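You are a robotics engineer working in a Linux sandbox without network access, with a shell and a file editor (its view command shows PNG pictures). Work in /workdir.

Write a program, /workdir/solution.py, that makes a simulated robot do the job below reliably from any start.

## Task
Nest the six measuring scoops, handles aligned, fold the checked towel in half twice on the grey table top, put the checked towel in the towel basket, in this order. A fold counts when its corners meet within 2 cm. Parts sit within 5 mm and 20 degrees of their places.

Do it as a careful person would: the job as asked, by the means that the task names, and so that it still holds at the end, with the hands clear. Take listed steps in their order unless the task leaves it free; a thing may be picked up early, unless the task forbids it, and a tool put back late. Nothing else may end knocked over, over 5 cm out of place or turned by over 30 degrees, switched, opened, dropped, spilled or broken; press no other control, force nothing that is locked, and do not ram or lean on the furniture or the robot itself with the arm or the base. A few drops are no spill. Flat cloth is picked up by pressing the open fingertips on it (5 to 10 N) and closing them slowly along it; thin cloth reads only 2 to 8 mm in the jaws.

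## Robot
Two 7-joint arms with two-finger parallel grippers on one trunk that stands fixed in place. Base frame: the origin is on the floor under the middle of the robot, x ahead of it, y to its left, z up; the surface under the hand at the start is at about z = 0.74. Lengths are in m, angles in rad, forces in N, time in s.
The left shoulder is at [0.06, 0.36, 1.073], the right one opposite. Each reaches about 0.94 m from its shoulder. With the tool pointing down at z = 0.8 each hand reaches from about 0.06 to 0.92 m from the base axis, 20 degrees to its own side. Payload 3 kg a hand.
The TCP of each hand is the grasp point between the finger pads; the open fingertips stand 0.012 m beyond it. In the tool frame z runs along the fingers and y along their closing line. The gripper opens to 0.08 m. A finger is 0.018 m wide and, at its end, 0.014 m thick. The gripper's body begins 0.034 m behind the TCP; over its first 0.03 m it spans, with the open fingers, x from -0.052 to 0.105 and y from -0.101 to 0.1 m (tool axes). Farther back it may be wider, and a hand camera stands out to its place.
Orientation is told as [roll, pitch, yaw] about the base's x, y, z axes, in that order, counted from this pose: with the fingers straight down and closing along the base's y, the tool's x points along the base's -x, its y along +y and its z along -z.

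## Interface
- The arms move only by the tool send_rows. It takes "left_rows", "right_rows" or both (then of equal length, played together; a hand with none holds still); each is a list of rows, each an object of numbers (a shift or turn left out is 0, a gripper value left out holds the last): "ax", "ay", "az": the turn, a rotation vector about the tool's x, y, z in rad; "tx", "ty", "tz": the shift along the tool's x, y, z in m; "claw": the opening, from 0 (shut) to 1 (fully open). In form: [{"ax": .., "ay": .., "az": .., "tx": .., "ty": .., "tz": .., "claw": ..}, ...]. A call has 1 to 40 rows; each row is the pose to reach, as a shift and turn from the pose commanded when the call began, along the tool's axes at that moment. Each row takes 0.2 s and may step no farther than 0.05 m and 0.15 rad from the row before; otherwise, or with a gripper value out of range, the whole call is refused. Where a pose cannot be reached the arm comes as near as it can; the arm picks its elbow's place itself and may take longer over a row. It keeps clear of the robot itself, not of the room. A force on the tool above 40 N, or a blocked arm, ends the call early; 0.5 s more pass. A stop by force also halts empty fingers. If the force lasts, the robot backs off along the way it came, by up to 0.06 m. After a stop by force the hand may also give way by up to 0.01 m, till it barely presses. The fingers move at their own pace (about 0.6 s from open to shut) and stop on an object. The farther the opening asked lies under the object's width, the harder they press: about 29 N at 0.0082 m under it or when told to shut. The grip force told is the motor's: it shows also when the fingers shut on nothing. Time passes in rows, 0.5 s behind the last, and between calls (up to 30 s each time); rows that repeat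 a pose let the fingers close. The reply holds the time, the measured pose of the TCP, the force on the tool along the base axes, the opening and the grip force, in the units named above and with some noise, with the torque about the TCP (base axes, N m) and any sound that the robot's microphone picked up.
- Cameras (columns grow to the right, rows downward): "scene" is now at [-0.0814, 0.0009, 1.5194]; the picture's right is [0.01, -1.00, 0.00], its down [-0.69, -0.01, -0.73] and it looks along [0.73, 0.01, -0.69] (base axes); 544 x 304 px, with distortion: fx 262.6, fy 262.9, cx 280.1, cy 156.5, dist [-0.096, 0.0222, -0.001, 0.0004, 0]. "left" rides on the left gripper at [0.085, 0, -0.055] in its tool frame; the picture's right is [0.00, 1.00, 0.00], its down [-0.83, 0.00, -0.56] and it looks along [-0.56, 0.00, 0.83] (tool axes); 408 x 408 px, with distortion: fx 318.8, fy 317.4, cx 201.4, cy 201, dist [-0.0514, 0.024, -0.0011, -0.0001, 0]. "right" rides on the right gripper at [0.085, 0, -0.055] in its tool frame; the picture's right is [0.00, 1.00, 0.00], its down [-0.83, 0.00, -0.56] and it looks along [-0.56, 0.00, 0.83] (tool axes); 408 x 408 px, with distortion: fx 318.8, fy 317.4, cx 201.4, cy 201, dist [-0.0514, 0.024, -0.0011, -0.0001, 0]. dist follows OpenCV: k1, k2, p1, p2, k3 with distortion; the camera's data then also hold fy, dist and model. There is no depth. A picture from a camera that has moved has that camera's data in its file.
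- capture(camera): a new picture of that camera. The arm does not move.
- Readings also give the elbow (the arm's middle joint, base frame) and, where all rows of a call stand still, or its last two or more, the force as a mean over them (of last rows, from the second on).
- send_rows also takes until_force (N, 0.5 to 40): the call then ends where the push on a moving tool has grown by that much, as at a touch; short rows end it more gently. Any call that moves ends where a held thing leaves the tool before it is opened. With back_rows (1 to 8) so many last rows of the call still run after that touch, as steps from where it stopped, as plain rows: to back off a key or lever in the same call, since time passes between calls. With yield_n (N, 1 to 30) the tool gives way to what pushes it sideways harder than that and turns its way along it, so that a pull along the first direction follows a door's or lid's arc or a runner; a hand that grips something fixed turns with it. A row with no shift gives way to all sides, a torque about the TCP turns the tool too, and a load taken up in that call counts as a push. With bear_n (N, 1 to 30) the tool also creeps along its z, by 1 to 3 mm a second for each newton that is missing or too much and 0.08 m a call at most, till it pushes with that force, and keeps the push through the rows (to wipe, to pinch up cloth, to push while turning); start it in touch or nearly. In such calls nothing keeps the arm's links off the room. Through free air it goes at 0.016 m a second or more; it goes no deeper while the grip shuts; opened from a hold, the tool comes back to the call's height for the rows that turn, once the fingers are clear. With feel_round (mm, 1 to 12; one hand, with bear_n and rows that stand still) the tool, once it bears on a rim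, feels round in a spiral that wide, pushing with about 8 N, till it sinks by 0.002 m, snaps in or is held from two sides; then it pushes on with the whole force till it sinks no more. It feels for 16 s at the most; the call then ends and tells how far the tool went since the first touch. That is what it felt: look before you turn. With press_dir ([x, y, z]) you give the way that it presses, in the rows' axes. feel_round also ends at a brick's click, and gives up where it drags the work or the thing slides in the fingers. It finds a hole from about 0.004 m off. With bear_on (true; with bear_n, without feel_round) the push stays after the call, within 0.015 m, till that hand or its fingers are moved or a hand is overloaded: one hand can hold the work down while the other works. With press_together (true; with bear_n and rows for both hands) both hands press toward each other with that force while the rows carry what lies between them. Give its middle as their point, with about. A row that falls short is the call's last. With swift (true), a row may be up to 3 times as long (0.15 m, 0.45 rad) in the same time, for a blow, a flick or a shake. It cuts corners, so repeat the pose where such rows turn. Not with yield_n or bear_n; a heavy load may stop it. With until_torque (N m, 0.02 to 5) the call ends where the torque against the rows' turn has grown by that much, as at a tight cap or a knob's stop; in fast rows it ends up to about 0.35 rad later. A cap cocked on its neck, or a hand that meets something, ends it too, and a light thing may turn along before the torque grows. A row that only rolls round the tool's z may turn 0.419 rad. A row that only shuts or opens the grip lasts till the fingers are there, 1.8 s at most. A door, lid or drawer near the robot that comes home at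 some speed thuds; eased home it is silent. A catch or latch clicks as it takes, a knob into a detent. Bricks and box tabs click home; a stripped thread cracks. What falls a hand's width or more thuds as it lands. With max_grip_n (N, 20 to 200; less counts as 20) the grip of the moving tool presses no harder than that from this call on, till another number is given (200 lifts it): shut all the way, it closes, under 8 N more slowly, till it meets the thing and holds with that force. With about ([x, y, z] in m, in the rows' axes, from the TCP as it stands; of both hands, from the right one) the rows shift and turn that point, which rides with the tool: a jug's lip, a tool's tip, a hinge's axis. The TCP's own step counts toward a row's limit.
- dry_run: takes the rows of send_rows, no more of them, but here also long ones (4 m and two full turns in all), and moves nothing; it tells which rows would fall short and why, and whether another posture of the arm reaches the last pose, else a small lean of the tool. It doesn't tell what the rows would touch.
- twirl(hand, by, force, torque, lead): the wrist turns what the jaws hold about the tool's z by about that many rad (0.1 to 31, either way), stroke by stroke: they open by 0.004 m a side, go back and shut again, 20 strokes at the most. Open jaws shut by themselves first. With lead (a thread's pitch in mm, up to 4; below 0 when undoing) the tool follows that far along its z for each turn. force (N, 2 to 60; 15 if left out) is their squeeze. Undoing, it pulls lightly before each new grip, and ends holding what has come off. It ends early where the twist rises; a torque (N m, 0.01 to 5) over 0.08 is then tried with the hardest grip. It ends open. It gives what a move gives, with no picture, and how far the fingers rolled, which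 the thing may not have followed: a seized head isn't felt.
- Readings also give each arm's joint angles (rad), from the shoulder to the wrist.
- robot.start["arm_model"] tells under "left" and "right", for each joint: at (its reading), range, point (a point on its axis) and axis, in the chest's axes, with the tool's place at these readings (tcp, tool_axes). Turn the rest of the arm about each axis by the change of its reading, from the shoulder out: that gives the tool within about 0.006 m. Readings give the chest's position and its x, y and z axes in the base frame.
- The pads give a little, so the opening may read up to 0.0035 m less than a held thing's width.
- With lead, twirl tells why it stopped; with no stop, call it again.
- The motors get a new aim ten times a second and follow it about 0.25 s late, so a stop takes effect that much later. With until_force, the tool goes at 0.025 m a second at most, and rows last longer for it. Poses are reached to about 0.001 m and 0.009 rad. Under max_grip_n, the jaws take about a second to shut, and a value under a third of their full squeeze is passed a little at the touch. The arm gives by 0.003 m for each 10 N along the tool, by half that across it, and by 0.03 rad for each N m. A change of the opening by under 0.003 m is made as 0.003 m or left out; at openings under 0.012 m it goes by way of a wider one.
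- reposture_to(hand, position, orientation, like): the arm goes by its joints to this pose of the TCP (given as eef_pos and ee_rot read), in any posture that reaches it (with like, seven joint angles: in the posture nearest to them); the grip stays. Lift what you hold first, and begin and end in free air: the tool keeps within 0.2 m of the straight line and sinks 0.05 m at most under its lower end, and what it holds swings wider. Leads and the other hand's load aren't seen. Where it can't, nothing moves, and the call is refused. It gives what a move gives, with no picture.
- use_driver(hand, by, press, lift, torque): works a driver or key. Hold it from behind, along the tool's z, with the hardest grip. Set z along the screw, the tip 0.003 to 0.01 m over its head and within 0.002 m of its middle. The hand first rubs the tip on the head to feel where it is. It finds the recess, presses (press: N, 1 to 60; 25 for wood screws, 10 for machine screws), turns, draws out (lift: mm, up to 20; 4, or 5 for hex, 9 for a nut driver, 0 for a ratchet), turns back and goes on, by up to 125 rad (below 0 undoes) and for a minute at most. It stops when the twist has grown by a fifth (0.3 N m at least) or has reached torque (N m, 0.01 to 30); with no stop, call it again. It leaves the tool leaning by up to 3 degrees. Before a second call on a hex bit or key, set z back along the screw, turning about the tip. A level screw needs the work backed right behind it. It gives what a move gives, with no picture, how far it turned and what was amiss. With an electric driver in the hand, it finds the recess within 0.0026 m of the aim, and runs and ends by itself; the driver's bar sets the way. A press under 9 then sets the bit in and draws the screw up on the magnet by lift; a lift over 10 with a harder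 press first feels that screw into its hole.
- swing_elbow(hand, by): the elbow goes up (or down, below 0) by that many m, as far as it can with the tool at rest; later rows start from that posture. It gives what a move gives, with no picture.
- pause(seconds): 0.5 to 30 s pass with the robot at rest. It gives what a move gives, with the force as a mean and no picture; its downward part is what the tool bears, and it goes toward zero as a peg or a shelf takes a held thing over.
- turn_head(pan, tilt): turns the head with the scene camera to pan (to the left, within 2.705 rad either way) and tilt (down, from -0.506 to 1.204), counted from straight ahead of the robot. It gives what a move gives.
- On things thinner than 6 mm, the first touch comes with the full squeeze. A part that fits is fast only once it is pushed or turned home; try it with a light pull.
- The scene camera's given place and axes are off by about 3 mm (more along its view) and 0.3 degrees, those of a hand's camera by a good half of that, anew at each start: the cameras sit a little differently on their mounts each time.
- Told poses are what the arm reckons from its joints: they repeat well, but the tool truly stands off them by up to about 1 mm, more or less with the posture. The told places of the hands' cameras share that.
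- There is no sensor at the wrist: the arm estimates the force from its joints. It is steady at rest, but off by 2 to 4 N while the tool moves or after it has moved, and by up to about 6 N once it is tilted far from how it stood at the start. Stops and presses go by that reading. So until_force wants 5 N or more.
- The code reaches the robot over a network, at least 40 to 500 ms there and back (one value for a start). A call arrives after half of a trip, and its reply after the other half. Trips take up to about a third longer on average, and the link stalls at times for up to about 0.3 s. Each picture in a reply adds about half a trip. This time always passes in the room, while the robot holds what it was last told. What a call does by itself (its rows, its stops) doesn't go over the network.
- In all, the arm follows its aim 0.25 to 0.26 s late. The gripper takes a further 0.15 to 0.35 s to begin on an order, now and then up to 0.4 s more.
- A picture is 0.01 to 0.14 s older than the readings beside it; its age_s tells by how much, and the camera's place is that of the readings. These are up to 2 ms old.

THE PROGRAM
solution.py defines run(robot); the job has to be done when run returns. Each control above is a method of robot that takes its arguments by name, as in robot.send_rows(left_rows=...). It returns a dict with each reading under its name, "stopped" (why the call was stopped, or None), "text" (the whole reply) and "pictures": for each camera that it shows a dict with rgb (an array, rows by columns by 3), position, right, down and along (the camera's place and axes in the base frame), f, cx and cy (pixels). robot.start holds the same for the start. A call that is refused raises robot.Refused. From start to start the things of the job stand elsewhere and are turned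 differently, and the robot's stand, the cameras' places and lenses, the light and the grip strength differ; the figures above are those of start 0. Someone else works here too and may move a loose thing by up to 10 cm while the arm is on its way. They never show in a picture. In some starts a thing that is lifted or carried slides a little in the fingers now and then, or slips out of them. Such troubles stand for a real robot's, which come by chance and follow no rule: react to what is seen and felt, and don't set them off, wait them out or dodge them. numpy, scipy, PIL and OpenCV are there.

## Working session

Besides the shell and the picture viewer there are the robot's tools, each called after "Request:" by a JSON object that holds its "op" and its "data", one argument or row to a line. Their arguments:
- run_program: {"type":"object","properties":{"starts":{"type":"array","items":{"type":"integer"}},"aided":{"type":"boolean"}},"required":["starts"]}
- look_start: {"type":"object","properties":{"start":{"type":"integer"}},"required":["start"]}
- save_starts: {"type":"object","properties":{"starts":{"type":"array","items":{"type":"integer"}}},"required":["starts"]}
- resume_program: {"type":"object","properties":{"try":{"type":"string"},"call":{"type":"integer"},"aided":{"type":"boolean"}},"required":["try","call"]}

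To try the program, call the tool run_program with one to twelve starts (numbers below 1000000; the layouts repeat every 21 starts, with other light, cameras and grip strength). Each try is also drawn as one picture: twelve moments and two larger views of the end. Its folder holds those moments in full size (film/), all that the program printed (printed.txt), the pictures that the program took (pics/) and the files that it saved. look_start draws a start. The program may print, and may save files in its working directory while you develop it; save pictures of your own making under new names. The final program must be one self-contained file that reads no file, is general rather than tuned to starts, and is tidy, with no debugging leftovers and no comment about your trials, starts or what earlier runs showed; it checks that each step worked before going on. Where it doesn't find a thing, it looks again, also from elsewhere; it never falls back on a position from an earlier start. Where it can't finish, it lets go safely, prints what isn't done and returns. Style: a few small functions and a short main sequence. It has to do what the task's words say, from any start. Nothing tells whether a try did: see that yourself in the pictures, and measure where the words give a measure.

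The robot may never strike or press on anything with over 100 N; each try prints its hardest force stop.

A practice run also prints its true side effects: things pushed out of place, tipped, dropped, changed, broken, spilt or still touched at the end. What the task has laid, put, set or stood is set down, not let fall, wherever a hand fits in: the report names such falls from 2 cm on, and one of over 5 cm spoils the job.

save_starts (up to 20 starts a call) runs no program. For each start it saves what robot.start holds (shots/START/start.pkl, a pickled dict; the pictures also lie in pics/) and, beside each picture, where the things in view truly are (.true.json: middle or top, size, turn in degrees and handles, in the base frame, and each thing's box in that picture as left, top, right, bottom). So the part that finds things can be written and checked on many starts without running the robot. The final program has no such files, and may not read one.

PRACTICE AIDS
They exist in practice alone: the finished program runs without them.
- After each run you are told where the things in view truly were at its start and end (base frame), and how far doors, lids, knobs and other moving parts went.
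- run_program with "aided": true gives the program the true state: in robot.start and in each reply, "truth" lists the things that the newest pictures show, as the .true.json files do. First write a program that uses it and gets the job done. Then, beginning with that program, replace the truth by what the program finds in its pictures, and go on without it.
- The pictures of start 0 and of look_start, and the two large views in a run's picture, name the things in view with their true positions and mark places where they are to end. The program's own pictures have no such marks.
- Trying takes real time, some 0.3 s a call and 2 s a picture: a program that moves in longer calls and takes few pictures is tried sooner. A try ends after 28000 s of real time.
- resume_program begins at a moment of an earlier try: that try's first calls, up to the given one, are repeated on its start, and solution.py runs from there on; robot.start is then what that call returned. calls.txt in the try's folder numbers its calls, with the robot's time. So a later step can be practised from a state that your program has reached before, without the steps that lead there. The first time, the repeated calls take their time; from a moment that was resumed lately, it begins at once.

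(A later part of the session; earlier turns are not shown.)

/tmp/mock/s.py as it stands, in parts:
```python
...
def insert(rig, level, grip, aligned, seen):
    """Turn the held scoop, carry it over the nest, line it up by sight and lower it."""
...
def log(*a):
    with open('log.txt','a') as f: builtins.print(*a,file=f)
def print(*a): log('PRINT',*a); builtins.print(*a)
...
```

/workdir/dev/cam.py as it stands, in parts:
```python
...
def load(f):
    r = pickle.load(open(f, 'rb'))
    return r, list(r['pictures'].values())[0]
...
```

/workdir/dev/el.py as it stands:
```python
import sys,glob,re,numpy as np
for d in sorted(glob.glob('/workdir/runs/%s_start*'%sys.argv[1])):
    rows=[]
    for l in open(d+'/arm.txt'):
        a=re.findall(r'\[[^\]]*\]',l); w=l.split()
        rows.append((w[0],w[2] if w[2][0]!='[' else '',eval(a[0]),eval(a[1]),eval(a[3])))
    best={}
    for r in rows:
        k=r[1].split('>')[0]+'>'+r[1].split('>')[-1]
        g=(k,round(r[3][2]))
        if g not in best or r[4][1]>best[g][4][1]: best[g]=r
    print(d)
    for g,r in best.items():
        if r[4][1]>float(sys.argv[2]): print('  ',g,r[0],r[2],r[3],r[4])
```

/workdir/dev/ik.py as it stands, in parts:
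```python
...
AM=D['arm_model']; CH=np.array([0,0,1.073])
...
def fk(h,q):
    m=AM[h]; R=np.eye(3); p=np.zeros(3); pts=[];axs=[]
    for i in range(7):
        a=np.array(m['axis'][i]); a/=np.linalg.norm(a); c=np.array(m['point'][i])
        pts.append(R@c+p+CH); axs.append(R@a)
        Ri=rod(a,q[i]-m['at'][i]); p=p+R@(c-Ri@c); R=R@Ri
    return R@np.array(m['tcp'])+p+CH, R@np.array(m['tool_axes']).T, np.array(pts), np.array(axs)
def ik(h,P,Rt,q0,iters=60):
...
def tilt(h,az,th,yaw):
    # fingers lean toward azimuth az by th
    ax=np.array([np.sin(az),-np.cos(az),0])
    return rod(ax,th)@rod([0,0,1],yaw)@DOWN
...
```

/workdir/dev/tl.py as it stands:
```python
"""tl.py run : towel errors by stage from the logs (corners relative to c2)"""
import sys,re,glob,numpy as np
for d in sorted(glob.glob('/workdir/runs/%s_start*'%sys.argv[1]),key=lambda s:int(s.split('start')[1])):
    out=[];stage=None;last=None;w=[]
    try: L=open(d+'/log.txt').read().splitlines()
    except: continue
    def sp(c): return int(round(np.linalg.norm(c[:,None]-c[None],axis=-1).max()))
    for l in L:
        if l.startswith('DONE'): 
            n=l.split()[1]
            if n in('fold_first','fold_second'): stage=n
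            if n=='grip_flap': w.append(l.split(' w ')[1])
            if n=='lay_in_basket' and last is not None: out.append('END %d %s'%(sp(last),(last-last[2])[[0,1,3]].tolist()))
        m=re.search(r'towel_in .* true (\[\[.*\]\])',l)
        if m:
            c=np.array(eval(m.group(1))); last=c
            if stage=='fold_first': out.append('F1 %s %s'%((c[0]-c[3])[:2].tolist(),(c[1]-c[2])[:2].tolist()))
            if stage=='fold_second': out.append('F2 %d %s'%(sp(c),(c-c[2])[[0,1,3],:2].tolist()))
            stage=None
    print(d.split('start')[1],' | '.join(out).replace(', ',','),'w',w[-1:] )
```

Request:
{"op": "run_program", "data": {
  "starts": [0,1,2,3,4,5,6,7,8,9,10,11],
  "aided": true
}}

```text
start 0: the program ran to its end; ended at 226 s after 105 calls; force stops 0; side effects: none; picture: runs/033_start0/film.png
truly, at the start (base frame, m): orange measuring scoop middle [0.735, 0.281, 0.769], turned 90.0 degrees; yellow measuring scoop middle [0.835, 0.276, 0.769], turned 90.0 degrees; purple measuring scoop middle [0.785, 0.358, 0.769], turned -90.0 degrees; red measuring scoop middle [0.677, 0.362, 0.769], turned -90.0 degrees; blue measuring scoop middle [0.589, 0.373, 0.768], turned -90.0 degrees; checked towel middle [0.725, -0.074, 0.741], its own corners [[0.55, 0.135, 0.741], [0.577, -0.287, 0.741], [0.893, -0.277, 0.741], [0.866, 0.145, 0.742]], 100% lying open; grey table top top [0.78, -0.06, 0.74], turned -90.0 degrees; towel basket top [0.723, -0.44, 0.744], turned -90.0 degrees; teal measuring scoop middle [0.625, 0.285, 0.769], turned 90.0 degrees; door lever middle [0.389, 0.622, 1.021], turned to -0.0 degrees (shut 0.0, open 40.0); draining tray middle [0.723, 0.315, 0.747], turned -90.0 degrees
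truly, at the end (base frame, m): orange measuring scoop middle [0.735, 0.281, 0.769], turned 90.0 degrees; red measuring scoop middle [0.677, 0.362, 0.769], turned -90.0 degrees; checked towel middle [0.725, -0.428, 0.75], its own corners [[0.61, -0.361, 0.747], [0.629, -0.358, 0.748], [0.629, -0.356, 0.75], [0.627, -0.37, 0.745]], 26% lying open; towel basket top [0.723, -0.44, 0.744], turned -90.0 degrees; teal measuring scoop middle [0.625, 0.285, 0.769], turned 90.0 degrees; draining tray middle [0.723, 0.315, 0.747], turned -90.0 degrees; towel basket middle [0.723, -0.44, 0.76], turned -90.0 degrees
truly, parts that move: door lever turns from 0 (shut) to 40 (open) degrees: -0 at the start, -0 to -0 on the way, -0 at the end

start 1: the program ran to its end; ended at 260 s after 103 calls; force stops 0; side effects: none; picture: runs/033_start1/film.png
truly, at the start (base frame, m): orange measuring scoop middle [0.735, 0.231, 0.769], turned 90.0 degrees; yellow measuring scoop middle [0.835, 0.226, 0.769], turned 90.0 degrees; purple measuring scoop middle [0.785, 0.308, 0.769], turned -90.0 degrees; red measuring scoop middle [0.677, 0.312, 0.769], turned -90.0 degrees; blue measuring scoop middle [0.589, 0.323, 0.768], turned -90.0 degrees; checked towel middle [0.723, -0.104, 0.741], its own corners [[0.556, 0.112, 0.741], [0.567, -0.311, 0.741], [0.883, -0.314, 0.741], [0.872, 0.11, 0.742]], 100% lying open; grey table top top [0.78, -0.11, 0.74], turned -90.0 degrees; towel basket top [0.723, -0.49, 0.744], turned -90.0 degrees; teal measuring scoop middle [0.625, 0.235, 0.769], turned 90.0 degrees; door lever middle [0.389, 0.572, 1.021], turned to -0.0 degrees (shut 0.0, open 40.0); draining tray middle [0.723, 0.265, 0.747], turned -90.0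 degrees
truly, at the end (base frame, m): orange measuring scoop middle [0.735, 0.231, 0.769], turned 90.0 degrees; checked towel middle [0.703, -0.475, 0.749], its own corners [[0.593, -0.4, 0.745], [0.601, -0.411, 0.75], [0.601, -0.409, 0.752], [0.614, -0.423, 0.745]], 26% lying open; towel basket top [0.718, -0.488, 0.744], turned -90.0 degrees; teal measuring scoop middle [0.625, 0.235, 0.769], turned 90.0 degrees; draining tray middle [0.723, 0.265, 0.747], turned -90.0 degrees; towel basket middle [0.718, -0.488, 0.76], turned -90.0 degrees
truly, parts that move: door lever turns from 0 (shut) to 40 (open) degrees: -0 at the start, -0 to -0 on the way, -0 at the end

start 2: the program ran to its end; ended at 252 s after 110 calls; force stops 0; side effects: none; picture: runs/033_start2/film.png
truly, at the start (base frame, m): orange measuring scoop middle [0.735, 0.231, 0.769], turned 90.0 degrees; yellow measuring scoop middle [0.835, 0.226, 0.769], turned 90.0 degrees; purple measuring scoop middle [0.785, 0.308, 0.769], turned -90.0 degrees; red measuring scoop middle [0.677, 0.312, 0.769], turned -90.0 degrees; blue measuring scoop middle [0.589, 0.323, 0.768], turned -90.0 degrees; checked towel middle [0.782, -0.121, 0.741], its own corners [[0.616, 0.095, 0.741], [0.626, -0.328, 0.741], [0.942, -0.331, 0.741], [0.932, 0.092, 0.742]], 100% lying open; grey table top top [0.78, -0.11, 0.74], turned -90.0 degrees; towel basket top [0.723, -0.49, 0.744], turned -90.0 degrees; teal measuring scoop middle [0.625, 0.235, 0.769], turned 90.0 degrees; draining tray middle [0.723, 0.265, 0.747], turned -90.0 degrees; door lever middle [0.389, 0.572, 1.021], turned to -0.0 degrees (shut 0.0, open 40.0)
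truly, at the end (base frame, m): orange measuring scoop middle [0.735, 0.231, 0.769], turned 90.0 degrees; red measuring scoop middle [0.677, 0.312, 0.769], turned -90.0 degrees; checked towel middle [0.71, -0.473, 0.749], its own corners [[0.604, -0.397, 0.745], [0.612, -0.401, 0.749], [0.612, -0.405, 0.751], [0.614, -0.412, 0.745]], 26% lying open; towel basket top [0.723, -0.49, 0.744], turned -90.0 degrees; teal measuring scoop middle [0.625, 0.235, 0.769], turned 90.0 degrees; draining tray middle [0.723, 0.265, 0.747], turned -90.0 degrees; towel basket middle [0.723, -0.49, 0.76], turned -90.0 degrees
truly, parts that move: door lever turns from 0 (shut) to 40 (open) degrees: -0 at the start, -0 to -0 on the way, -0 at the end

start 3: the program ran to its end; ended at 255 s after 111 calls; force stops 0; side effects: none; picture: runs/033_start3/film.png
truly, at the start (base frame, m): orange measuring scoop middle [0.735, 0.281, 0.769], turned 90.0 degrees; yellow measuring scoop middle [0.835, 0.276, 0.769], turned 90.0 degrees; purple measuring scoop middle [0.785, 0.358, 0.769], turned -90.0 degrees; red measuring scoop middle [0.677, 0.362, 0.769], turned -90.0 degrees; blue measuring scoop middle [0.589, 0.373, 0.768], turned -90.0 degrees; checked towel middle [0.726, -0.04, 0.741], its own corners [[0.548, 0.167, 0.741], [0.581, -0.255, 0.741], [0.897, -0.241, 0.741], [0.864, 0.181, 0.742]], 100% lying open; grey table top top [0.78, -0.06, 0.74], turned -90.0 degrees; towel basket top [0.723, -0.44, 0.744], turned -90.0 degrees; teal measuring scoop middle [0.625, 0.285, 0.769], turned 90.0 degrees; door lever middle [0.389, 0.622, 1.021], turned to -0.0 degrees (shut 0.0, open 40.0); draining tray middle [0.723, 0.315, 0.747], turned -90.0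 degrees
truly, at the end (base frame, m): orange measuring scoop middle [0.735, 0.281, 0.769], turned 90.0 degrees; checked towel middle [0.714, -0.437, 0.749], its own corners [[0.615, -0.356, 0.746], [0.619, -0.363, 0.75], [0.616, -0.363, 0.751], [0.634, -0.374, 0.745]], 26% lying open; towel basket top [0.723, -0.44, 0.744], turned -90.0 degrees; teal measuring scoop middle [0.625, 0.285, 0.769], turned 90.0 degrees; draining tray middle [0.723, 0.315, 0.747], turned -90.0 degrees; towel basket middle [0.723, -0.44, 0.76], turned -90.0 degrees
truly, parts that move: door lever turns from 0 (shut) to 40 (open) degrees: -0 at the start, -0 to -0 on the way, -0 at the end

start 4: the program ran to its end; ended at 252 s after 111 calls; force stops 0; side effects: none; picture: runs/033_start4/film.png
truly, at the start (base frame, m): orange measuring scoop middle [0.735, 0.231, 0.769], turned 90.0 degrees; yellow measuring scoop middle [0.835, 0.226, 0.769], turned 90.0 degrees; purple measuring scoop middle [0.785, 0.308, 0.769], turned -90.0 degrees; red measuring scoop middle [0.677, 0.312, 0.769], turned -90.0 degrees; blue measuring scoop middle [0.589, 0.323, 0.768], turned -90.0 degrees; checked towel middle [0.704, -0.132, 0.741], its own corners [[0.529, 0.077, 0.741], [0.556, -0.345, 0.741], [0.872, -0.335, 0.741], [0.845, 0.087, 0.742]], 100% lying open; grey table top top [0.78, -0.11, 0.74], turned -90.0 degrees; towel basket top [0.723, -0.49, 0.744], turned -90.0 degrees; door lever middle [0.389, 0.572, 1.021], turned to -0.0 degrees (shut 0.0, open 40.0); teal measuring scoop middle [0.625, 0.235, 0.769], turned 90.0 degrees; draining tray middle [0.723, 0.265, 0.747], turned -90.0 degrees
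truly, at the end (base frame, m): orange measuring scoop middle [0.735, 0.231, 0.769], turned 90.0 degrees; checked towel middle [0.72, -0.477, 0.75], its own corners [[0.605, -0.415, 0.751], [0.633, -0.41, 0.752], [0.625, -0.404, 0.755], [0.615, -0.416, 0.752]], 27% lying open; towel basket top [0.719, -0.488, 0.744], turned -90.0 degrees; teal measuring scoop middle [0.625, 0.235, 0.769], turned 90.0 degrees; draining tray middle [0.723, 0.265, 0.747], turned -90.0 degrees; towel basket middle [0.719, -0.488, 0.76], turned -90.0 degrees
truly, parts that move: door lever turns from 0 (shut) to 40 (open) degrees: -0 at the start, -0 to -0 on the way, -0 at the end

start 5: the program ran to its end; ended at 252 s after 108 calls; force stops 0; side effects: none; picture: runs/033_start5/film.png
truly, at the start (base frame, m): orange measuring scoop middle [0.735, 0.281, 0.769], turned 90.0 degrees; yellow measuring scoop middle [0.835, 0.276, 0.769], turned 90.0 degrees; purple measuring scoop middle [0.785, 0.358, 0.769], turned -90.0 degrees; red measuring scoop middle [0.677, 0.362, 0.769], turned -90.0 degrees; blue measuring scoop middle [0.589, 0.373, 0.768], turned -90.0 degrees; checked towel middle [0.777, -0.064, 0.741], its own corners [[0.618, 0.157, 0.741], [0.614, -0.266, 0.741], [0.93, -0.279, 0.741], [0.933, 0.145, 0.742]], 100% lying open; grey table top top [0.78, -0.06, 0.74], turned -90.0 degrees; towel basket top [0.723, -0.44, 0.744], turned -90.0 degrees; door lever middle [0.389, 0.622, 1.021], turned to -0.0 degrees (shut 0.0, open 40.0); teal measuring scoop middle [0.625, 0.285, 0.769], turned 90.0 degrees; draining tray middle [0.723, 0.315, 0.747], turned -90.0 degrees
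truly, at the end (base frame, m): orange measuring scoop middle [0.735, 0.281, 0.769], turned 90.0 degrees; red measuring scoop middle [0.677, 0.362, 0.769], turned -90.0 degrees; checked towel middle [0.717, -0.429, 0.749], its own corners [[0.615, -0.355, 0.746], [0.617, -0.354, 0.748], [0.617, -0.353, 0.749], [0.627, -0.367, 0.745]], 26% lying open; towel basket top [0.723, -0.44, 0.744], turned -90.0 degrees; teal measuring scoop middle [0.625, 0.285, 0.769], turned 90.0 degrees; draining tray middle [0.723, 0.315, 0.747], turned -90.0 degrees; towel basket middle [0.723, -0.44, 0.76], turned -90.0 degrees
truly, parts that move: door lever turns from 0 (shut) to 40 (open) degrees: -0 at the start, -0 to -0 on the way, -0 at the end

start 6: the program ran to its end; ended at 261 s after 105 calls; force stops 0; side effects: none; picture: runs/033_start6/film.png
truly, at the start (base frame, m): orange measuring scoop middle [0.735, 0.331, 0.769], turned 90.0 degrees; yellow measuring scoop middle [0.835, 0.326, 0.769], turned 90.0 degrees; purple measuring scoop middle [0.785, 0.408, 0.769], turned -90.0 degrees; red measuring scoop middle [0.677, 0.412, 0.769], turned -90.0 degrees; blue measuring scoop middle [0.589, 0.423, 0.768], turned -90.0 degrees; checked towel middle [0.699, -0.012, 0.741], its own corners [[0.515, 0.189, 0.741], [0.561, -0.232, 0.741], [0.876, -0.207, 0.741], [0.83, 0.213, 0.742]], 100% lying open; grey table top top [0.78, -0.01, 0.74], turned -90.0 degrees; towel basket top [0.723, -0.39, 0.744], turned -90.0 degrees; door lever middle [0.389, 0.672, 1.021], turned to -0.0 degrees (shut 0.0, open 40.0); teal measuring scoop middle [0.625, 0.335, 0.769], turned 90.0 degrees; draining tray middle [0.723, 0.365, 0.747], turned -90.0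 degrees; door middle [0.1, 0.672, 0.999], turned to 0.0 degrees (shut 0.0, open 100.0)
truly, at the end (base frame, m): orange measuring scoop middle [0.735, 0.331, 0.769], turned 90.0 degrees; checked towel middle [0.726, -0.387, 0.756], its own corners [[0.609, -0.313, 0.747], [0.628, -0.311, 0.747], [0.622, -0.309, 0.748], [0.708, -0.354, 0.745]], 24% lying open; towel basket top [0.723, -0.39, 0.744], turned -90.0 degrees; teal measuring scoop middle [0.625, 0.335, 0.769], turned 90.0 degrees; draining tray middle [0.723, 0.365, 0.747], turned -90.0 degrees; towel basket middle [0.723, -0.39, 0.76], turned -90.0 degrees
truly, parts that move: door lever turns from 0 (shut) to 40 (open) degrees: -0 at the start, -0 to -0 on the way, -0 at the end; door turns from 0 (shut) to 100 (open) degrees: 0 at the start, 0 to 0 on the way, 0 at the end

start 7: the program ran to its end; ended at 229 s after 105 calls; force stops 0; side effects: none; picture: runs/033_start7/film.png
truly, at the start (base frame, m): orange measuring scoop middle [0.735, 0.381, 0.769], turned 90.0 degrees; yellow measuring scoop middle [0.835, 0.377, 0.769], turned 90.0 degrees; purple measuring scoop middle [0.785, 0.458, 0.769], turned -90.0 degrees; red measuring scoop middle [0.677, 0.462, 0.769], turned -90.0 degrees; blue measuring scoop middle [0.589, 0.473, 0.768], turned -90.0 degrees; checked towel middle [0.706, 0.058, 0.741], its own corners [[0.524, 0.261, 0.741], [0.566, -0.16, 0.741], [0.881, -0.139, 0.741], [0.839, 0.282, 0.742]], 100% lying open; grey table top top [0.78, 0.04, 0.74], turned -90.0 degrees; towel basket top [0.723, -0.34, 0.744], turned -90.0 degrees; teal measuring scoop middle [0.625, 0.386, 0.769], turned 90.0 degrees; towel basket middle [0.723, -0.34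, 0.76], turned -90.0 degrees; door lever middle [0.389, 0.722, 1.021], turned to -0.0 degrees (shut 0.0, open 40.0); draining tray middle [0.723, 0.415, 0.747], turned -90.0 degrees
truly, at the end (base frame, m): orange measuring scoop middle [0.735, 0.381, 0.769], turned 90.0 degrees; checked towel middle [0.734, -0.339, 0.76], its own corners [[0.62, -0.267, 0.746], [0.624, -0.265, 0.748], [0.619, -0.26, 0.753], [0.703, -0.362, 0.745]], 25% lying open; towel basket top [0.721, -0.339, 0.744], turned -90.0 degrees; teal measuring scoop middle [0.625, 0.386, 0.769], turned 90.0 degrees; draining tray middle [0.723, 0.415, 0.747], turned -90.0 degrees; towel basket middle [0.721, -0.339, 0.76], turned -90.0 degrees
truly, parts that move: door lever turns from 0 (shut) to 40 (open) degrees: -0 at the start, -0 to -0 on the way, -0 at the end

start 8: the program ran to its end; ended at 236 s after 116 calls; force stops 0; side effects: none; picture: runs/033_start8/film.png
truly, at the start (base frame, m): orange measuring scoop middle [0.735, 0.381, 0.769], turned 90.0 degrees; yellow measuring scoop middle [0.835, 0.377, 0.769], turned 90.0 degrees; purple measuring scoop middle [0.785, 0.458, 0.769], turned -90.0 degrees; red measuring scoop middle [0.677, 0.462, 0.769], turned -90.0 degrees; blue measuring scoop middle [0.589, 0.473, 0.768], turned -90.0 degrees; checked towel middle [0.767, 0.025, 0.741], its own corners [[0.6, 0.241, 0.741], [0.611, -0.182, 0.741], [0.927, -0.184, 0.741], [0.916, 0.239, 0.742]], 100% lying open; grey table top top [0.78, 0.04, 0.74], turned -90.0 degrees; towel basket top [0.723, -0.34, 0.744], turned -90.0 degrees; towel basket middle [0.723, -0.34, 0.76], turned -90.0 degrees; door lever middle [0.389, 0.722, 1.021],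 turned to -0.0 degrees (shut 0.0, open 40.0); teal measuring scoop middle [0.625, 0.386, 0.769], turned 90.0 degrees; draining tray middle [0.723, 0.415, 0.747], turned -90.0 degrees
truly, at the end (base frame, m): orange measuring scoop middle [0.735, 0.381, 0.769], turned 90.0 degrees; checked towel middle [0.739, -0.339, 0.756], its own corners [[0.608, -0.268, 0.748], [0.637, -0.261, 0.747], [0.633, -0.262, 0.748], [0.75, -0.31, 0.745]], 24% lying open; towel basket top [0.723, -0.34, 0.744], turned -90.0 degrees; teal measuring scoop middle [0.625, 0.386, 0.769], turned 90.0 degrees; draining tray middle [0.723, 0.415, 0.747], turned -90.0 degrees; towel basket middle [0.723, -0.34, 0.76], turned -90.0 degrees
truly, parts that move: door lever turns from 0 (shut) to 40 (open) degrees: -0 at the start, -0 to -0 on the way, -0 at the end

start 9: the program ran to its end; ended at 235 s after 107 calls; force stops 0; side effects: none; picture: runs/033_start9/film.png
truly, at the start (base frame, m): orange measuring scoop middle [0.735, 0.331, 0.769], turned 90.0 degrees; yellow measuring scoop middle [0.835, 0.326, 0.769], turned 90.0 degrees; purple measuring scoop middle [0.785, 0.408, 0.769], turned -90.0 degrees; red measuring scoop middle [0.677, 0.412, 0.769], turned -90.0 degrees; blue measuring scoop middle [0.589, 0.423, 0.768], turned -90.0 degrees; checked towel middle [0.691, 0.009, 0.741], its own corners [[0.515, 0.217, 0.741], [0.544, -0.205, 0.741], [0.86, -0.193, 0.741], [0.831, 0.229, 0.742]], 100% lying open; grey table top top [0.78, -0.01, 0.74], turned -90.0 degrees; towel basket top [0.723, -0.39, 0.744], turned -90.0 degrees; door lever middle [0.389, 0.672, 1.021], turned to -0.0 degrees (shut 0.0, open 40.0); teal measuring scoop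 middle [0.625, 0.335, 0.769], turned 90.0 degrees; draining tray middle [0.723, 0.365, 0.747], turned -90.0 degrees; towel basket middle [0.723, -0.39, 0.76], turned -90.0 degrees
truly, at the end (base frame, m): orange measuring scoop middle [0.735, 0.331, 0.769], turned 90.0 degrees; checked towel middle [0.715, -0.387, 0.749], its own corners [[0.611, -0.31, 0.747], [0.625, -0.308, 0.748], [0.625, -0.307, 0.75], [0.622, -0.32, 0.745]], 27% lying open; towel basket top [0.723, -0.39, 0.744], turned -90.0 degrees; teal measuring scoop middle [0.625, 0.335, 0.769], turned 90.0 degrees; draining tray middle [0.723, 0.365, 0.747], turned -90.0 degrees; towel basket middle [0.723, -0.39, 0.76], turned -90.0 degrees
truly, parts that move: door lever turns from 0 (shut) to 40 (open) degrees: -0 at the start, -0 to -0 on the way, -0 at the end

start 10: the program ran to its end; ended at 270 s after 112 calls; force stops 0; side effects: none; picture: runs/033_start10/film.png
truly, at the start (base frame, m): orange measuring scoop middle [0.735, 0.231, 0.769], turned 90.0 degrees; yellow measuring scoop middle [0.835, 0.227, 0.769], turned 90.0 degrees; purple measuring scoop middle [0.785, 0.308, 0.769], turned -90.0 degrees; red measuring scoop middle [0.677, 0.312, 0.769], turned -90.0 degrees; blue measuring scoop middle [0.589, 0.323, 0.768], turned -90.0 degrees; checked towel middle [0.696, -0.115, 0.741], its own corners [[0.52, 0.094, 0.741], [0.549, -0.329, 0.741], [0.865, -0.317, 0.741], [0.836, 0.105, 0.742]], 100% lying open; grey table top top [0.78, -0.11, 0.74], turned -90.0 degrees; towel basket top [0.723, -0.49, 0.744], turned -90.0 degrees; door lever middle [0.389, 0.572, 1.021], turned to -0.0 degrees (shut 0.0, open 40.0); teal measuring scoop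 middle [0.625, 0.236, 0.769], turned 90.0 degrees; draining tray middle [0.723, 0.265, 0.747], turned -90.0 degrees; towel basket middle [0.723, -0.49, 0.76], turned -90.0 degrees
truly, at the end (base frame, m): orange measuring scoop middle [0.735, 0.231, 0.769], turned 90.0 degrees; checked towel middle [0.713, -0.474, 0.75], its own corners [[0.603, -0.402, 0.746], [0.616, -0.405, 0.749], [0.612, -0.401, 0.751], [0.616, -0.413, 0.745]], 26% lying open; towel basket top [0.719, -0.488, 0.744], turned -90.0 degrees; teal measuring scoop middle [0.625, 0.236, 0.769], turned 90.0 degrees; draining tray middle [0.723, 0.265, 0.747], turned -90.0 degrees; towel basket middle [0.719, -0.488, 0.76], turned -90.0 degrees
truly, parts that move: door lever turns from 0 (shut) to 40 (open) degrees: -0 at the start, -0 to -0 on the way, -0 at the end

start 11: the program ran to its end; ended at 139 s after 57 calls; force stops 0; side effects: checked towel is still touched; picture: runs/033_start11/film.png
truly, at the start (base frame, m): orange measuring scoop middle [0.735, 0.231, 0.769], turned 90.0 degrees; yellow measuring scoop middle [0.835, 0.226, 0.769], turned 90.0 degrees; purple measuring scoop middle [0.785, 0.308, 0.769], turned -90.0 degrees; red measuring scoop middle [0.677, 0.312, 0.769], turned -90.0 degrees; blue measuring scoop middle [0.589, 0.323, 0.768], turned -90.0 degrees; checked towel middle [0.709, -0.113, 0.741], its own corners [[0.544, 0.104, 0.741], [0.551, -0.319, 0.741], [0.868, -0.324, 0.741], [0.86, 0.099, 0.742]], 100% lying open; grey table top top [0.78, -0.11, 0.74], turned -90.0 degrees; towel basket top [0.723, -0.49, 0.744], turned -90.0 degrees; teal measuring scoop middle [0.625, 0.235, 0.769], turned 90.0 degrees; door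 lever middle [0.389, 0.572, 1.021], turned to -0.0 degrees (shut 0.0, open 40.0); draining tray middle [0.723, 0.265, 0.747], turned -90.0 degrees
truly, at the end (base frame, m): orange measuring scoop middle [0.735, 0.231, 0.769], turned 90.0 degrees; purple measuring scoop middle [0.785, 0.308, 0.769], turned -90.0 degrees; checked towel middle [0.711, -0.04, 0.742], its own corners [[0.928, -0.118, 0.742], [0.515, -0.108, 0.749], [0.51, -0.102, 0.761], [0.918, -0.116, 0.741]], 52% lying open; teal measuring scoop middle [0.625, 0.235, 0.769], turned 90.0 degrees; draining tray middle [0.723, 0.265, 0.747], turned -90.0 degrees
truly, parts that move: door lever turns from 0 (shut) to 40 (open) degrees: -0 at the start, -0 to -0 on the way, -0 at the end
not done: the towel is not in the left hand
```

```bash
cd /workdir; python3 dev/tl.py 033 | cut -c1-130; cat > dev/pk.py <<'EOF'
import sys,re,glob,numpy as np
for d in sorted(glob.glob('/workdir/runs/%s_start*'%sys.argv[1]),key=lambda s:int(s.split('start')[1])):
    L=open(d+'/log.txt').read().splitlines(); out=[]; n=0
    for l in L:
        if l.startswith('DONE fold_first'): n=1
        if l.startswith('DONE fold_second'): n=2
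        m=re.search(r'(\[\[-?\d+, -?\d+, -?\d+\].*\]\])',l)
        if not m: continue
        c=np.array(eval(m.group(1)))
        if n==1 and (l.startswith('  corner') and c[0,0]<300 or 'PK' in l): out.append('%s c0 %d,%d c2 %d,%d,%d'%(l.split()[1] if 'PK' in l else 'look',*c[0,:2],*c[2]))
        if n==2: out.append('after c0 %d,%d c2 %d,%d,%d'%(*c[0,:2],*c[2])); break
    print(d.split('start')[1],' | '.join(out))
EOF
python3 dev/pk.py 033; tail -8 runs/033_start11/log.txt | cut -c1-220; python3 dev/el.py 033 0.385
```

```text
0 F1 [6,7] [2,11] | F2 19 [[17,-2],[-2,-2],[8,3]] | END 20 [[-19,-5,-3],[0,-2,-2],[-2,-14,-5]] w ['0.0603 0.0043']
1 F1 [14,3] [-2,7] | F2 14 [[2,-8],[-1,0],[0,6]] | END 31 [[-8,9,-7],[0,-2,-2],[13,-14,-7]] w ['0.0597 0.0043']
2 F1 [10,8] [10,13] | F2 15 [[4,-10],[-1,-5],[-4,2]] | END 18 [[-8,8,-6],[0,4,-2],[2,-7,-6]] w ['0.0599 0.0074']
3 F1 [8,7] [0,11] | F2 11 [[1,-11],[-6,-3],[-6,-3]] | END 26 [[-1,7,-5],[3,0,-1],[18,-11,-6]] w ['0.0417 0.0061']
4 F1 [0,6] [-7,10] | F2 29 [[25,4],[-4,6],[19,2]] | END 28 [[-20,-11,-4],[8,-6,-3],[-10,-12,-3]] w ['0.0597 0.0062']
5 F1 [12,4] [2,11] | F2 11 [[-2,-5],[-3,-2],[-7,5]] | END 18 [[-2,-2,-3],[0,-1,-1],[10,-14,-4]] w ['0.0602 0.0059']
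6 F1 [2,7] [0,14] | F2 17 [[13,1],[-4,0],[4,3]] | END 107 [[-13,-4,-1],[6,-2,-1],[86,-45,-3]] w ['0.0595 0.0037']
7 F1 [4,6] [2,12] | F2 10 [[6,-4],[-4,-2],[-1,1]] | END 132 [[1,-7,-7],[5,-5,-5],[83,-102,-8]] w ['0.042 0.0035']
8 F1 [2,9] [4,16] | F2 26 [[20,-3],[-6,-2],[10,-1]] | END 148 [[-25,-6,0],[4,1,-1],[117,-48,-3]] w ['0.0596 0.0055']
9 F1 [10,6] [0,12] | F2 12 [[9,-3],[-3,-1],[3,6]] | END 15 [[-14,-3,-3],[0,-1,-2],[-3,-13,-5]] w ['0.0595 0.0073']
10 F1 [2,5] [-2,9] | F2 14 [[11,-4],[-2,2],[6,0]] | END 17 [[-9,-1,-5],[4,-4,-2],[4,-12,-6]] w ['0.0605 0.0062']
11 F1 [2,9] [4,16] w ['0.0022 0.002']
0 look c0 217,-104 c2 122,-78,81 | laid0 c0 219,-104 c2 184,-98,36 | open c0 219,-104 c2 202,-102,5 | after c0 219,-104 c2 202,-102,5
1 look c0 209,-132 c2 122,-119,86 | laid1 c0 210,-132 c2 182,-129,48 | open c0 210,-132 c2 208,-124,6 | after c0 210,-132 c2 208,-124,6
2 look c0 213,-130 c2 124,-110,106 | laid2 c0 214,-130 c2 186,-118,50 | open c0 214,-130 c2 210,-120,5 | after c0 214,-130 c2 210,-120,5
3 look c0 208,-73 c2 122,-71,85 | laid3 c0 209,-73 c2 178,-69,49 | open c0 209,-73 c2 208,-62,6 | after c0 209,-73 c2 208,-62,6
4 look c0 214,-116 c2 122,-112,87 | laid0 c0 233,-113 c2 186,-116,38 | open c0 240,-112 c2 215,-116,6 | after c0 240,-112 c2 215,-116,6
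5 look c0 212,-85 c2 122,-77,83 | laid1 c0 213,-85 c2 188,-80,47 | open c0 213,-85 c2 215,-80,6 | after c0 213,-85 c2 215,-80,6
6 look c0 210,-104 c2 120,-82,101 | laid2 c0 210,-104 c2 182,-101,45 | open c0 211,-104 c2 198,-105,6 | after c0 211,-104 c2 198,-105,6
7 look c0 214,-86 c2 121,-75,83 | laid3 c0 215,-86 c2 184,-81,48 | open c0 216,-86 c2 210,-82,5 | after c0 216,-86 c2 210,-82,5
8 look c0 217,-84 c2 122,-77,85 | laid0 c0 228,-83 c2 186,-79,40 | open c0 236,-85 c2 216,-82,5 | after c0 236,-85 c2 216,-82,5
9 look c0 214,-89 c2 121,-80,86 | laid1 c0 218,-88 c2 186,-84,49 | open c0 218,-88 c2 209,-85,5 | after c0 218,-88 c2 209,-85,5
10 look c0 208,-144 c2 121,-119,102 | laid2 c0 208,-144 c2 182,-139,44 | open c0 209,-144 c2 198,-140,6 | after c0 209,-144 c2 198,-140,6
11 
  corner 10 right [195, -324] expected [197, -323] [[123, 106, 89], [122, -310, 92], [196, -323, 1], [188, 100, 2]]
  widths [0.002, 0.002]
DONE fold_first call 36 t=83  w 0.0599 0.0599
  flat 11 t=93 towel_in [[45, -323], [199, -319], [187, 112], [35, 95]] [418, 154, 431, 154] true [[188, 109, 2], [202, -307, 2], [198, -323, 1], [186, 100, 1]] top 0.756
  flat 12 t=108 towel_in [[22, 42], [27, -114], [427, -95], [426, 57]] [404, 156, 401, 152] true [[460, -103, 2], [46, -121, 2], [30, -118, 1], [450, -101, 1]] top 0.756
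  flat 13 t=120 towel_in [[-5, 53], [-12, -102], [418, -108], [404, 47]] [409, 155, 430, 156] true [[421, -113, 2], [5, -109, 2], [-10, -104, 1], [412, -111, 1]] top 0.756
  corner 14 right [-10, -106] expected [-12, -102] [[421, -113, 2], [5, -109, 2], [-10, -104, 1], [412, -111, 1]]
PRINT not done: the towel is not in the left hand
/workdir/runs/033_start0
/workdir/runs/033_start1
/workdir/runs/033_start10
/workdir/runs/033_start11
/workdir/runs/033_start2
/workdir/runs/033_start3
/workdir/runs/033_start4
/workdir/runs/033_start5
/workdir/runs/033_start6
/workdir/runs/033_start7
   ('fold_second>park_left', 0) 69 [0.613, 0.431, 0.979] [-0.01, 0.0, 0.5] [0.18, 0.39, 1.37]
   ('lay_in_basket>survey', 0) 70 [0.613, 0.431, 0.979] [-0.0, 0.0, 0.5] [0.18, 0.39, 1.37]
   ('lay_in_basket>slide', 0) 72 [0.613, 0.43, 0.979] [-0.0, 0.0, 0.5] [0.18, 0.39, 1.37]
   ('lay_in_basket>lay_in_basket', 0) 86 [0.613, 0.43, 0.979] [-0.0, 0.0, 0.5] [0.18, 0.39, 1.37]
   ('lay_in_basket>grip_flap', 0) 88 [0.613, 0.431, 0.979] [-0.0, 0.0, 0.5] [0.18, 0.39, 1.37]
   ('coda>coda', 0) 105 [0.613, 0.431, 0.979] [-0.0, 0.0, 0.5] [0.18, 0.39, 1.37]
/workdir/runs/033_start8
/workdir/runs/033_start9
```

```bash
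cd /workdir; for s in 1 2 3 5 6 7 8 9; do echo == $s; awk '/DONE fold_second/{p=1} p' runs/033_start$s/log.txt | grep -E 'PK|widths' | sed 's/, /,/g' | cut -c5-170; done
```

```text
== 1
PK before 22 tip [11,-182,128] c [[-32,-163,-5],[-24,-167,2],[-25,-167,3],[-21,-173,-4]] spread 15
dths [0.0043]
PK gripped 23 tip [3,-161,9] c [[-19,-165,32],[-10,-170,40],[-9,-168,45],[0,-172,16]] spread 31
dths [0.0043]
dths [0.0043]
PK down1 24 tip [135,-434,19] c [[119,-427,49],[124,-435,52],[126,-436,57],[128,-440,27]] spread 30
PK swept 25 tip [98,-406,15] c [[88,-402,23],[91,-411,17],[90,-409,20],[102,-422,5]] spread 30
== 2
PK before 23 tip [8,-185,128] c [[-35,-163,-5],[-29,-163,0],[-27,-168,1],[-22,-167,-4]] spread 14
dths [0.0074]
PK gripped 24 tip [2,-164,7] c [[-14,-159,23],[-4,-166,47],[1,-170,49],[0,-168,14]] spread 35
dths [0.0046]
dths [0.0046]
PK down2 25 tip [138,-437,19] c [[125,-423,49],[131,-432,57],[134,-439,61],[138,-437,28]] spread 33
PK open 26 tip [123,-426,18] c [[101,-404,36],[108,-407,34],[106,-410,35],[111,-417,11]] spread 30
PK up 27 tip [124,-426,68] c [[95,-400,16],[103,-404,27],[103,-407,27],[111,-417,10]] spread 24
PK pat 28 tip [129,-429,10] c [[93,-397,5],[101,-401,8],[101,-404,10],[103,-411,5]] spread 17
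== 3
PK before 23 tip [10,-132,127] c [[-32,-109,-5],[-23,-112,2],[-26,-116,3],[-22,-112,-4]] spread 12
dths [0.0061]
PK gripped 24 tip [2,-111,7] c [[-7,-110,36],[-5,-113,35],[-4,-116,40],[0,-111,11]] spread 30
dths [0.0054]
dths [0.0054]
PK down0 25 tip [138,-388,18] c [[134,-381,50],[133,-385,48],[132,-389,53],[138,-386,23]] spread 31
PK open 26 tip [133,-384,18] c [[121,-372,45],[122,-377,41],[121,-378,45],[127,-379,16]] spread 30
PK up 27 tip [122,-376,69] c [[106,-360,25],[111,-366,25],[109,-367,28],[119,-374,10]] spread 24
== 5
PK before 22 tip [9,-128,128] c [[-27,-108,-1],[-24,-110,2],[-26,-112,3],[-17,-113,-1]] spread 11
dths [0.0059]
PK gripped 23 tip [1,-109,7] c [[-9,-108,33],[-8,-107,37],[-9,-107,42],[-2,-113,17]] spread 27
dths [0.0041]
dths [0.0041]
PK down2 24 tip [139,-385,19] c [[137,-378,46],[136,-379,50],[136,-380,55],[136,-385,30]] spread 25
PK open 25 tip [125,-374,18] c [[108,-358,21],[108,-358,23],[107,-357,26],[115,-367,6]] spread 24
PK up 26 tip [125,-373,68] c [[103,-355,6],[105,-354,8],[105,-353,9],[114,-367,5]] spread 17
PK pat 27 tip [129,-377,10] c [[104,-355,6],[105,-354,8],[105,-353,10],[115,-367,4]] spread 18
== 6
PK before 22 tip [7,-79,128] c [[-28,-68,-3],[-17,-54,2],[-21,-57,4],[-21,-64,-3]] spread 18
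dths [0.0037]
PK gripped 23 tip [2,-58,7] c [[-8,-70,31],[-5,-57,26],[-7,-59,32],[-22,-59,-8]] spread 43
dths [0.0035]
dths [0.0035]
PK down0 24 tip [136,-334,19] c [[125,-339,45],[134,-330,39],[132,-332,45],[196,-354,5]] spread 83
PK open 25 tip [132,-330,18] c [[113,-331,39],[125,-320,31],[121,-321,39],[196,-355,5]] spread 93
PK up 26 tip [121,-322,68] c [[97,-313,7],[116,-311,7],[110,-309,9],[196,-355,5]] spread 108
== 7
PK before 23 tip [8,-32,127] c [[-30,-11,-4],[-22,-6,3],[-24,-9,4],[-21,-11,-4]] spread 12
dths [0.0035]
PK gripped 24 tip [3,-12,8] c [[-5,-11,29],[-5,-7,31],[-7,-11,38],[-7,-11,2]] spread 36
dths [0.0035]
dths [0.0035]
PK down1 25 tip [141,-286,19] c [[138,-282,41],[141,-279,43],[138,-283,49],[192,-362,5]] spread 106
PK swept 26 tip [103,-258,14] c [[108,-267,6],[112,-265,8],[107,-259,10],[190,-362,5]] spread 133
== 8
PK before 24 tip [8,-31,129] c [[-30,-12,-6],[-10,3,4],[-13,-2,5],[-22,-8,-5]] spread 27
dths [0.0055]
PK gripped 25 tip [2,-11,8] c [[-11,-18,38],[-4,-2,25],[-5,-8,29],[-12,-14,0]] spread 38
dths [0.0035]
dths [0.0035]
PK down2 26 tip [139,-287,18] c [[131,-288,51],[143,-276,36],[138,-282,40],[238,-310,5]] spread 119
PK open 27 tip [124,-276,18] c [[99,-269,20],[125,-261,9],[121,-262,11],[238,-310,5]] spread 146
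PK up 28 tip [124,-277,68] c [[96,-268,9],[125,-261,7],[121,-262,8],[238,-310,5]] spread 148
PK pat 29 tip [129,-279,9] c [[99,-268,13],[125,-261,6],[122,-263,7],[238,-310,5]] spread 145
== 9
PK before 23 tip [8,-80,126] c [[-32,-62,-4],[-23,-56,2],[-25,-58,3],[-22,-66,-4]] spread 12
dths [0.0073]
PK gripped 24 tip [2,-58,8] c [[-7,-60,39],[-5,-54,37],[-2,-57,40],[-2,-69,14]] spread 29
dths [0.0043]
dths [0.0043]
PK down0 25 tip [138,-336,19] c [[133,-332,52],[137,-329,50],[135,-332,52],[131,-343,27]] spread 28
PK open 26 tip [134,-332,17] c [[117,-323,45],[126,-319,40],[126,-319,44],[118,-334,23]] spread 27
PK up 27 tip [122,-324,68] c [[99,-310,7],[113,-308,8],[113,-307,10],[110,-320,5]] spread 15
```

```bash
cd /workdir; cat dev/ik.py; python3 - <<'EOF'
import pickle
s=pickle.load(open('shots/7/start.pkl','rb'))
m=s['arm_model']['right']
print(m if not isinstance(m,dict) else {k:v for k,v in m.items()})
EOF
```

```text
import pickle, numpy as np
from scipy.spatial.transform import Rotation as Rot
from scipy.optimize import least_squares
D=pickle.load(open('/workdir/shots/0/start.pkl','rb'))
AM=D['arm_model']; CH=np.array([0,0,1.073])
DOWN=np.diag([-1.,1,-1])
def rod(a,t):
    K=np.array([[0,-a[2],a[1]],[a[2],0,-a[0]],[-a[1],a[0],0]])
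    return np.eye(3)+np.sin(t)*K+(1-np.cos(t))*K@K
def fk(h,q):
    m=AM[h]; R=np.eye(3); p=np.zeros(3); pts=[];axs=[]
    for i in range(7):
        a=np.array(m['axis'][i]); a/=np.linalg.norm(a); c=np.array(m['point'][i])
        pts.append(R@c+p+CH); axs.append(R@a)
        Ri=rod(a,q[i]-m['at'][i]); p=p+R@(c-Ri@c); R=R@Ri
    return R@np.array(m['tcp'])+p+CH, R@np.array(m['tool_axes']).T, np.array(pts), np.array(axs)
def ik(h,P,Rt,q0,iters=60):
    rng=np.array(AM[h]['range']); q=np.array(q0,float)
    for k in range(iters):
        p,R,pts,axs=fk(h,q)
        e=np.r_[P-p,0.3*Rot.from_matrix(Rt@R.T).as_rotvec()]
        if np.linalg.norm(e)<3e-4: break
        J=np.vstack([np.cross(axs,p-pts).T,0.3*axs.T])
        free=np.ones(7,bool)
        for _ in range(3):
            Jf=J*free
            dq=Jf.T@np.linalg.solve(Jf@Jf.T+1e-4*np.eye(6),e)
            bad=((q<=rng[:,0]+1e-6)&(dq<0))|((q>=rng[:,1]-1e-6)&(dq>0))
            if not bad.any(): break
            free&=~bad
        dq*=min(1,0.4/max(1e-9,np.abs(dq).max()))
        q=np.clip(q+dq,rng[:,0],rng[:,1])
    return q,np.linalg.norm(e),pts[3]
def tilt(h,az,th,yaw):
    # fingers lean toward azimuth az by th
    ax=np.array([np.sin(az),-np.cos(az),0])
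    return rod(ax,th)@rod([0,0,1],yaw)@DOWN
if __name__=='__main__':
    np.set_printoptions(precision=2,suppress=True,linewidth=160)
    h='left'
    for y in (0.26,0.08,-0.04):
      for az in (0,-0.785):
        for cam in (1,-1):
          out=[]
          q=np.array([0.312, 0.649, 0.14, 2.068, -0.201, 0.435, 0.606])
          P=np.array([0.51,y,0.745])
          for f in np.linspace(0,1,6):
              q,e,el=ik(h,P,tilt(h,az,0,f*(az+cam*1.57)),q)
          for th in np.radians(np.arange(0,91,5)):
              q,e,el=ik(h,P,tilt(h,az,th,az+cam*1.57),q)
              if e>1e-3: break
              if round(np.degrees(th))%15==0 and th>0.4: out.append((round(np.degrees(th)),el,q))
          print('y',y,'az',az,'cam','in' if cam>0 else 'out','max',round(np.degrees(th)))
          for o in out[:3]: print('     ',*o)
{'at': [0.34121, 0.18012, 0.09529, 1.98653, -0.02077, 0.97599, 0.44698], 'range': [[-2.86234, 2.86234], [-1.72788, 1.72788], [-2.86234, 2.86234], [0.10472, 3.03687], [-2.86234, 2.86234], [-0.57596, 3.12414], [-3.64774, 2.07694]], 'point': [[0.06, -0.36, 0.0], [0.06, -0.36, 0.0], [0.1133, -0.3411, 0.3109], [0.1868, -0.3066, 0.2962], [0.5161, -0.1509, 0.1493], [0.5161, -0.1509, 0.1493], [0.5955, -0.1129, 0.0423]], 'axis': [[0.0, 0.0, 1.0], [-0.3346, 0.9423, 0.0], [0.1688, 0.0599, 0.9838], [-0.4213, 0.9068, 0.017], [0.747, 0.3576, -0.5605], [-0.4319, 0.9019, -0.0001], [-0.0001, -0.0002, -1.0]], 'slides': [False, False, False, False, False, False, False], 'tcp': [0.5955, -0.1129, -0.0577], 'tool_axes': [[-1.0, 0.0004, 0.0001], [0.0004, 1.0, -0.0002], [-0.0001, -0.0002, -1.0]]}
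```

```bash
cd /workdir; cat > /tmp/t.py <<'EOF'
import sys; sys.path.insert(0,'/workdir/dev')
from ik import *
np.set_printoptions(precision=2,suppress=True,linewidth=160)
h='right'
for y in (-0.17,-0.01):
  for az in (0,0.4):
      q=np.array(AM[h]['at']); P=np.array([0.51,y,0.745])
      for f in np.linspace(0,1,8): q,e,el=ik(h,P+[0,0,(1-f)*.2],tilt(h,az,0,f*(az+1.57)),q)
      print('y',y,'az',az,q)
      for th in np.arange(0,1.6,0.1):
          q,e,el=ik(h,P,tilt(h,az,th,az+1.57),q)
          if round(th*10) in (4,6,8,10,12,14) or e>1e-3: print('   %.1f'%th,'err %.4f'%e,el,q,fk(h,q)[2][5])
          if e>3e-3: break
EOF
python3 /tmp/t.py; grep 'lay_in_basket>grip_flap' runs/033_start7/arm.txt | tail -1
```

```text
y -0.17 az 0 [ 0.2   0.53  0.15  2.37 -0.3   0.25 -0.95]
   0.4 err 0.0002 [ 0.24 -0.18  1.28] [ 0.97  0.68 -0.57  2.52 -0.39 -0.35 -0.6 ] [ 0.38 -0.24  0.92]
   0.6 err 0.0023 [ 0.22 -0.13  1.24] [ 1.13  0.81 -0.59  2.56  0.   -0.58 -0.77] [ 0.34 -0.23  0.88]
   0.7 err 0.0243 [ 0.19 -0.1   1.23] [ 1.45  0.98 -0.88  2.58 -0.2  -0.58 -0.38] [ 0.35 -0.24  0.9 ]
y -0.17 az 0.4 [ 0.16  0.54  0.18  2.37 -0.36  0.26 -1.31]
   0.4 err 0.0001 [ 0.28 -0.23  1.28] [ 0.62  0.63 -0.29  2.52 -0.41 -0.43 -1.15] [ 0.38 -0.26  0.9 ]
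   0.6 err 0.0308 [ 0.3  -0.29  1.29] [ 0.52  0.6  -0.16  2.58 -0.15 -0.58 -1.4 ] [ 0.36 -0.25  0.9 ]
y -0.01 az 0 [ 0.32  0.69  0.31  2.07 -0.46  0.44 -0.59]
   0.4 err 0.0003 [ 0.23 -0.16  1.27] [ 0.97  0.69 -0.37  2.16 -0.96  0.03  0.1 ] [ 0.44 -0.1   0.94]
   0.6 err 0.0000 [ 0.14 -0.07  1.2 ] [ 1.53  0.99 -0.93  2.15 -1.07 -0.26  0.56] [ 0.43 -0.08  0.94]
   0.8 err 0.0003 [ 0.05 -0.04  1.11] [ 1.82  1.34 -1.14  2.22 -0.8  -0.41  0.66] [ 0.4  -0.08  0.93]
   1.0 err 0.0001 [-0.   -0.04  1.03] [ 2.    1.59 -1.18  2.26 -0.59 -0.4   0.73] [ 0.37 -0.08  0.91]
   1.2 err 0.0003 [-0.04 -0.06  0.98] [ 2.12  1.73 -1.05  2.3   0.04 -0.29  0.34] [ 0.33 -0.09  0.85]
   1.4 err 0.0000 [ 0.01 -0.06  0.97] [ 1.94  1.73 -0.78  1.88  1.69 -0.53 -1.28] [ 0.29 -0.04  0.7 ]
   1.5 err 0.0185 [ 0.01 -0.06  0.97] [ 1.93  1.73 -0.78  1.87  1.72 -0.58 -1.32] [ 0.29 -0.03  0.7 ]
y -0.01 az 0.4 [ 0.26  0.7   0.35  2.07 -0.53  0.46 -0.95]
   0.4 err 0.0000 [ 0.24 -0.16  1.26] [ 0.95  0.73 -0.41  2.18 -0.94 -0.2  -0.32] [ 0.44 -0.13  0.92]
   0.6 err 0.0000 [ 0.16 -0.07  1.19] [ 1.43  1.01 -0.85  2.26 -0.63 -0.58 -0.25] [ 0.42 -0.14  0.9 ]
   0.7 err 0.0077 [ 0.19 -0.1   1.22] [ 1.23  0.88 -0.5   2.32  0.   -0.58 -0.96] [ 0.36 -0.12  0.86]
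91 198.4 lay_in_basket>grip_flap [0.613, 0.431, 0.979] [-0.0, 0.0, 0.5] 0.042 [-0.1, -0.2, -0.5] [0.18, 0.39, 1.37] [0.511, -0.012, 0.76] [-0.37, -0.01, 1.57] 0.0035 [1.9, 0.9, 4.7] [0.2, -0.14, 1.27]
```

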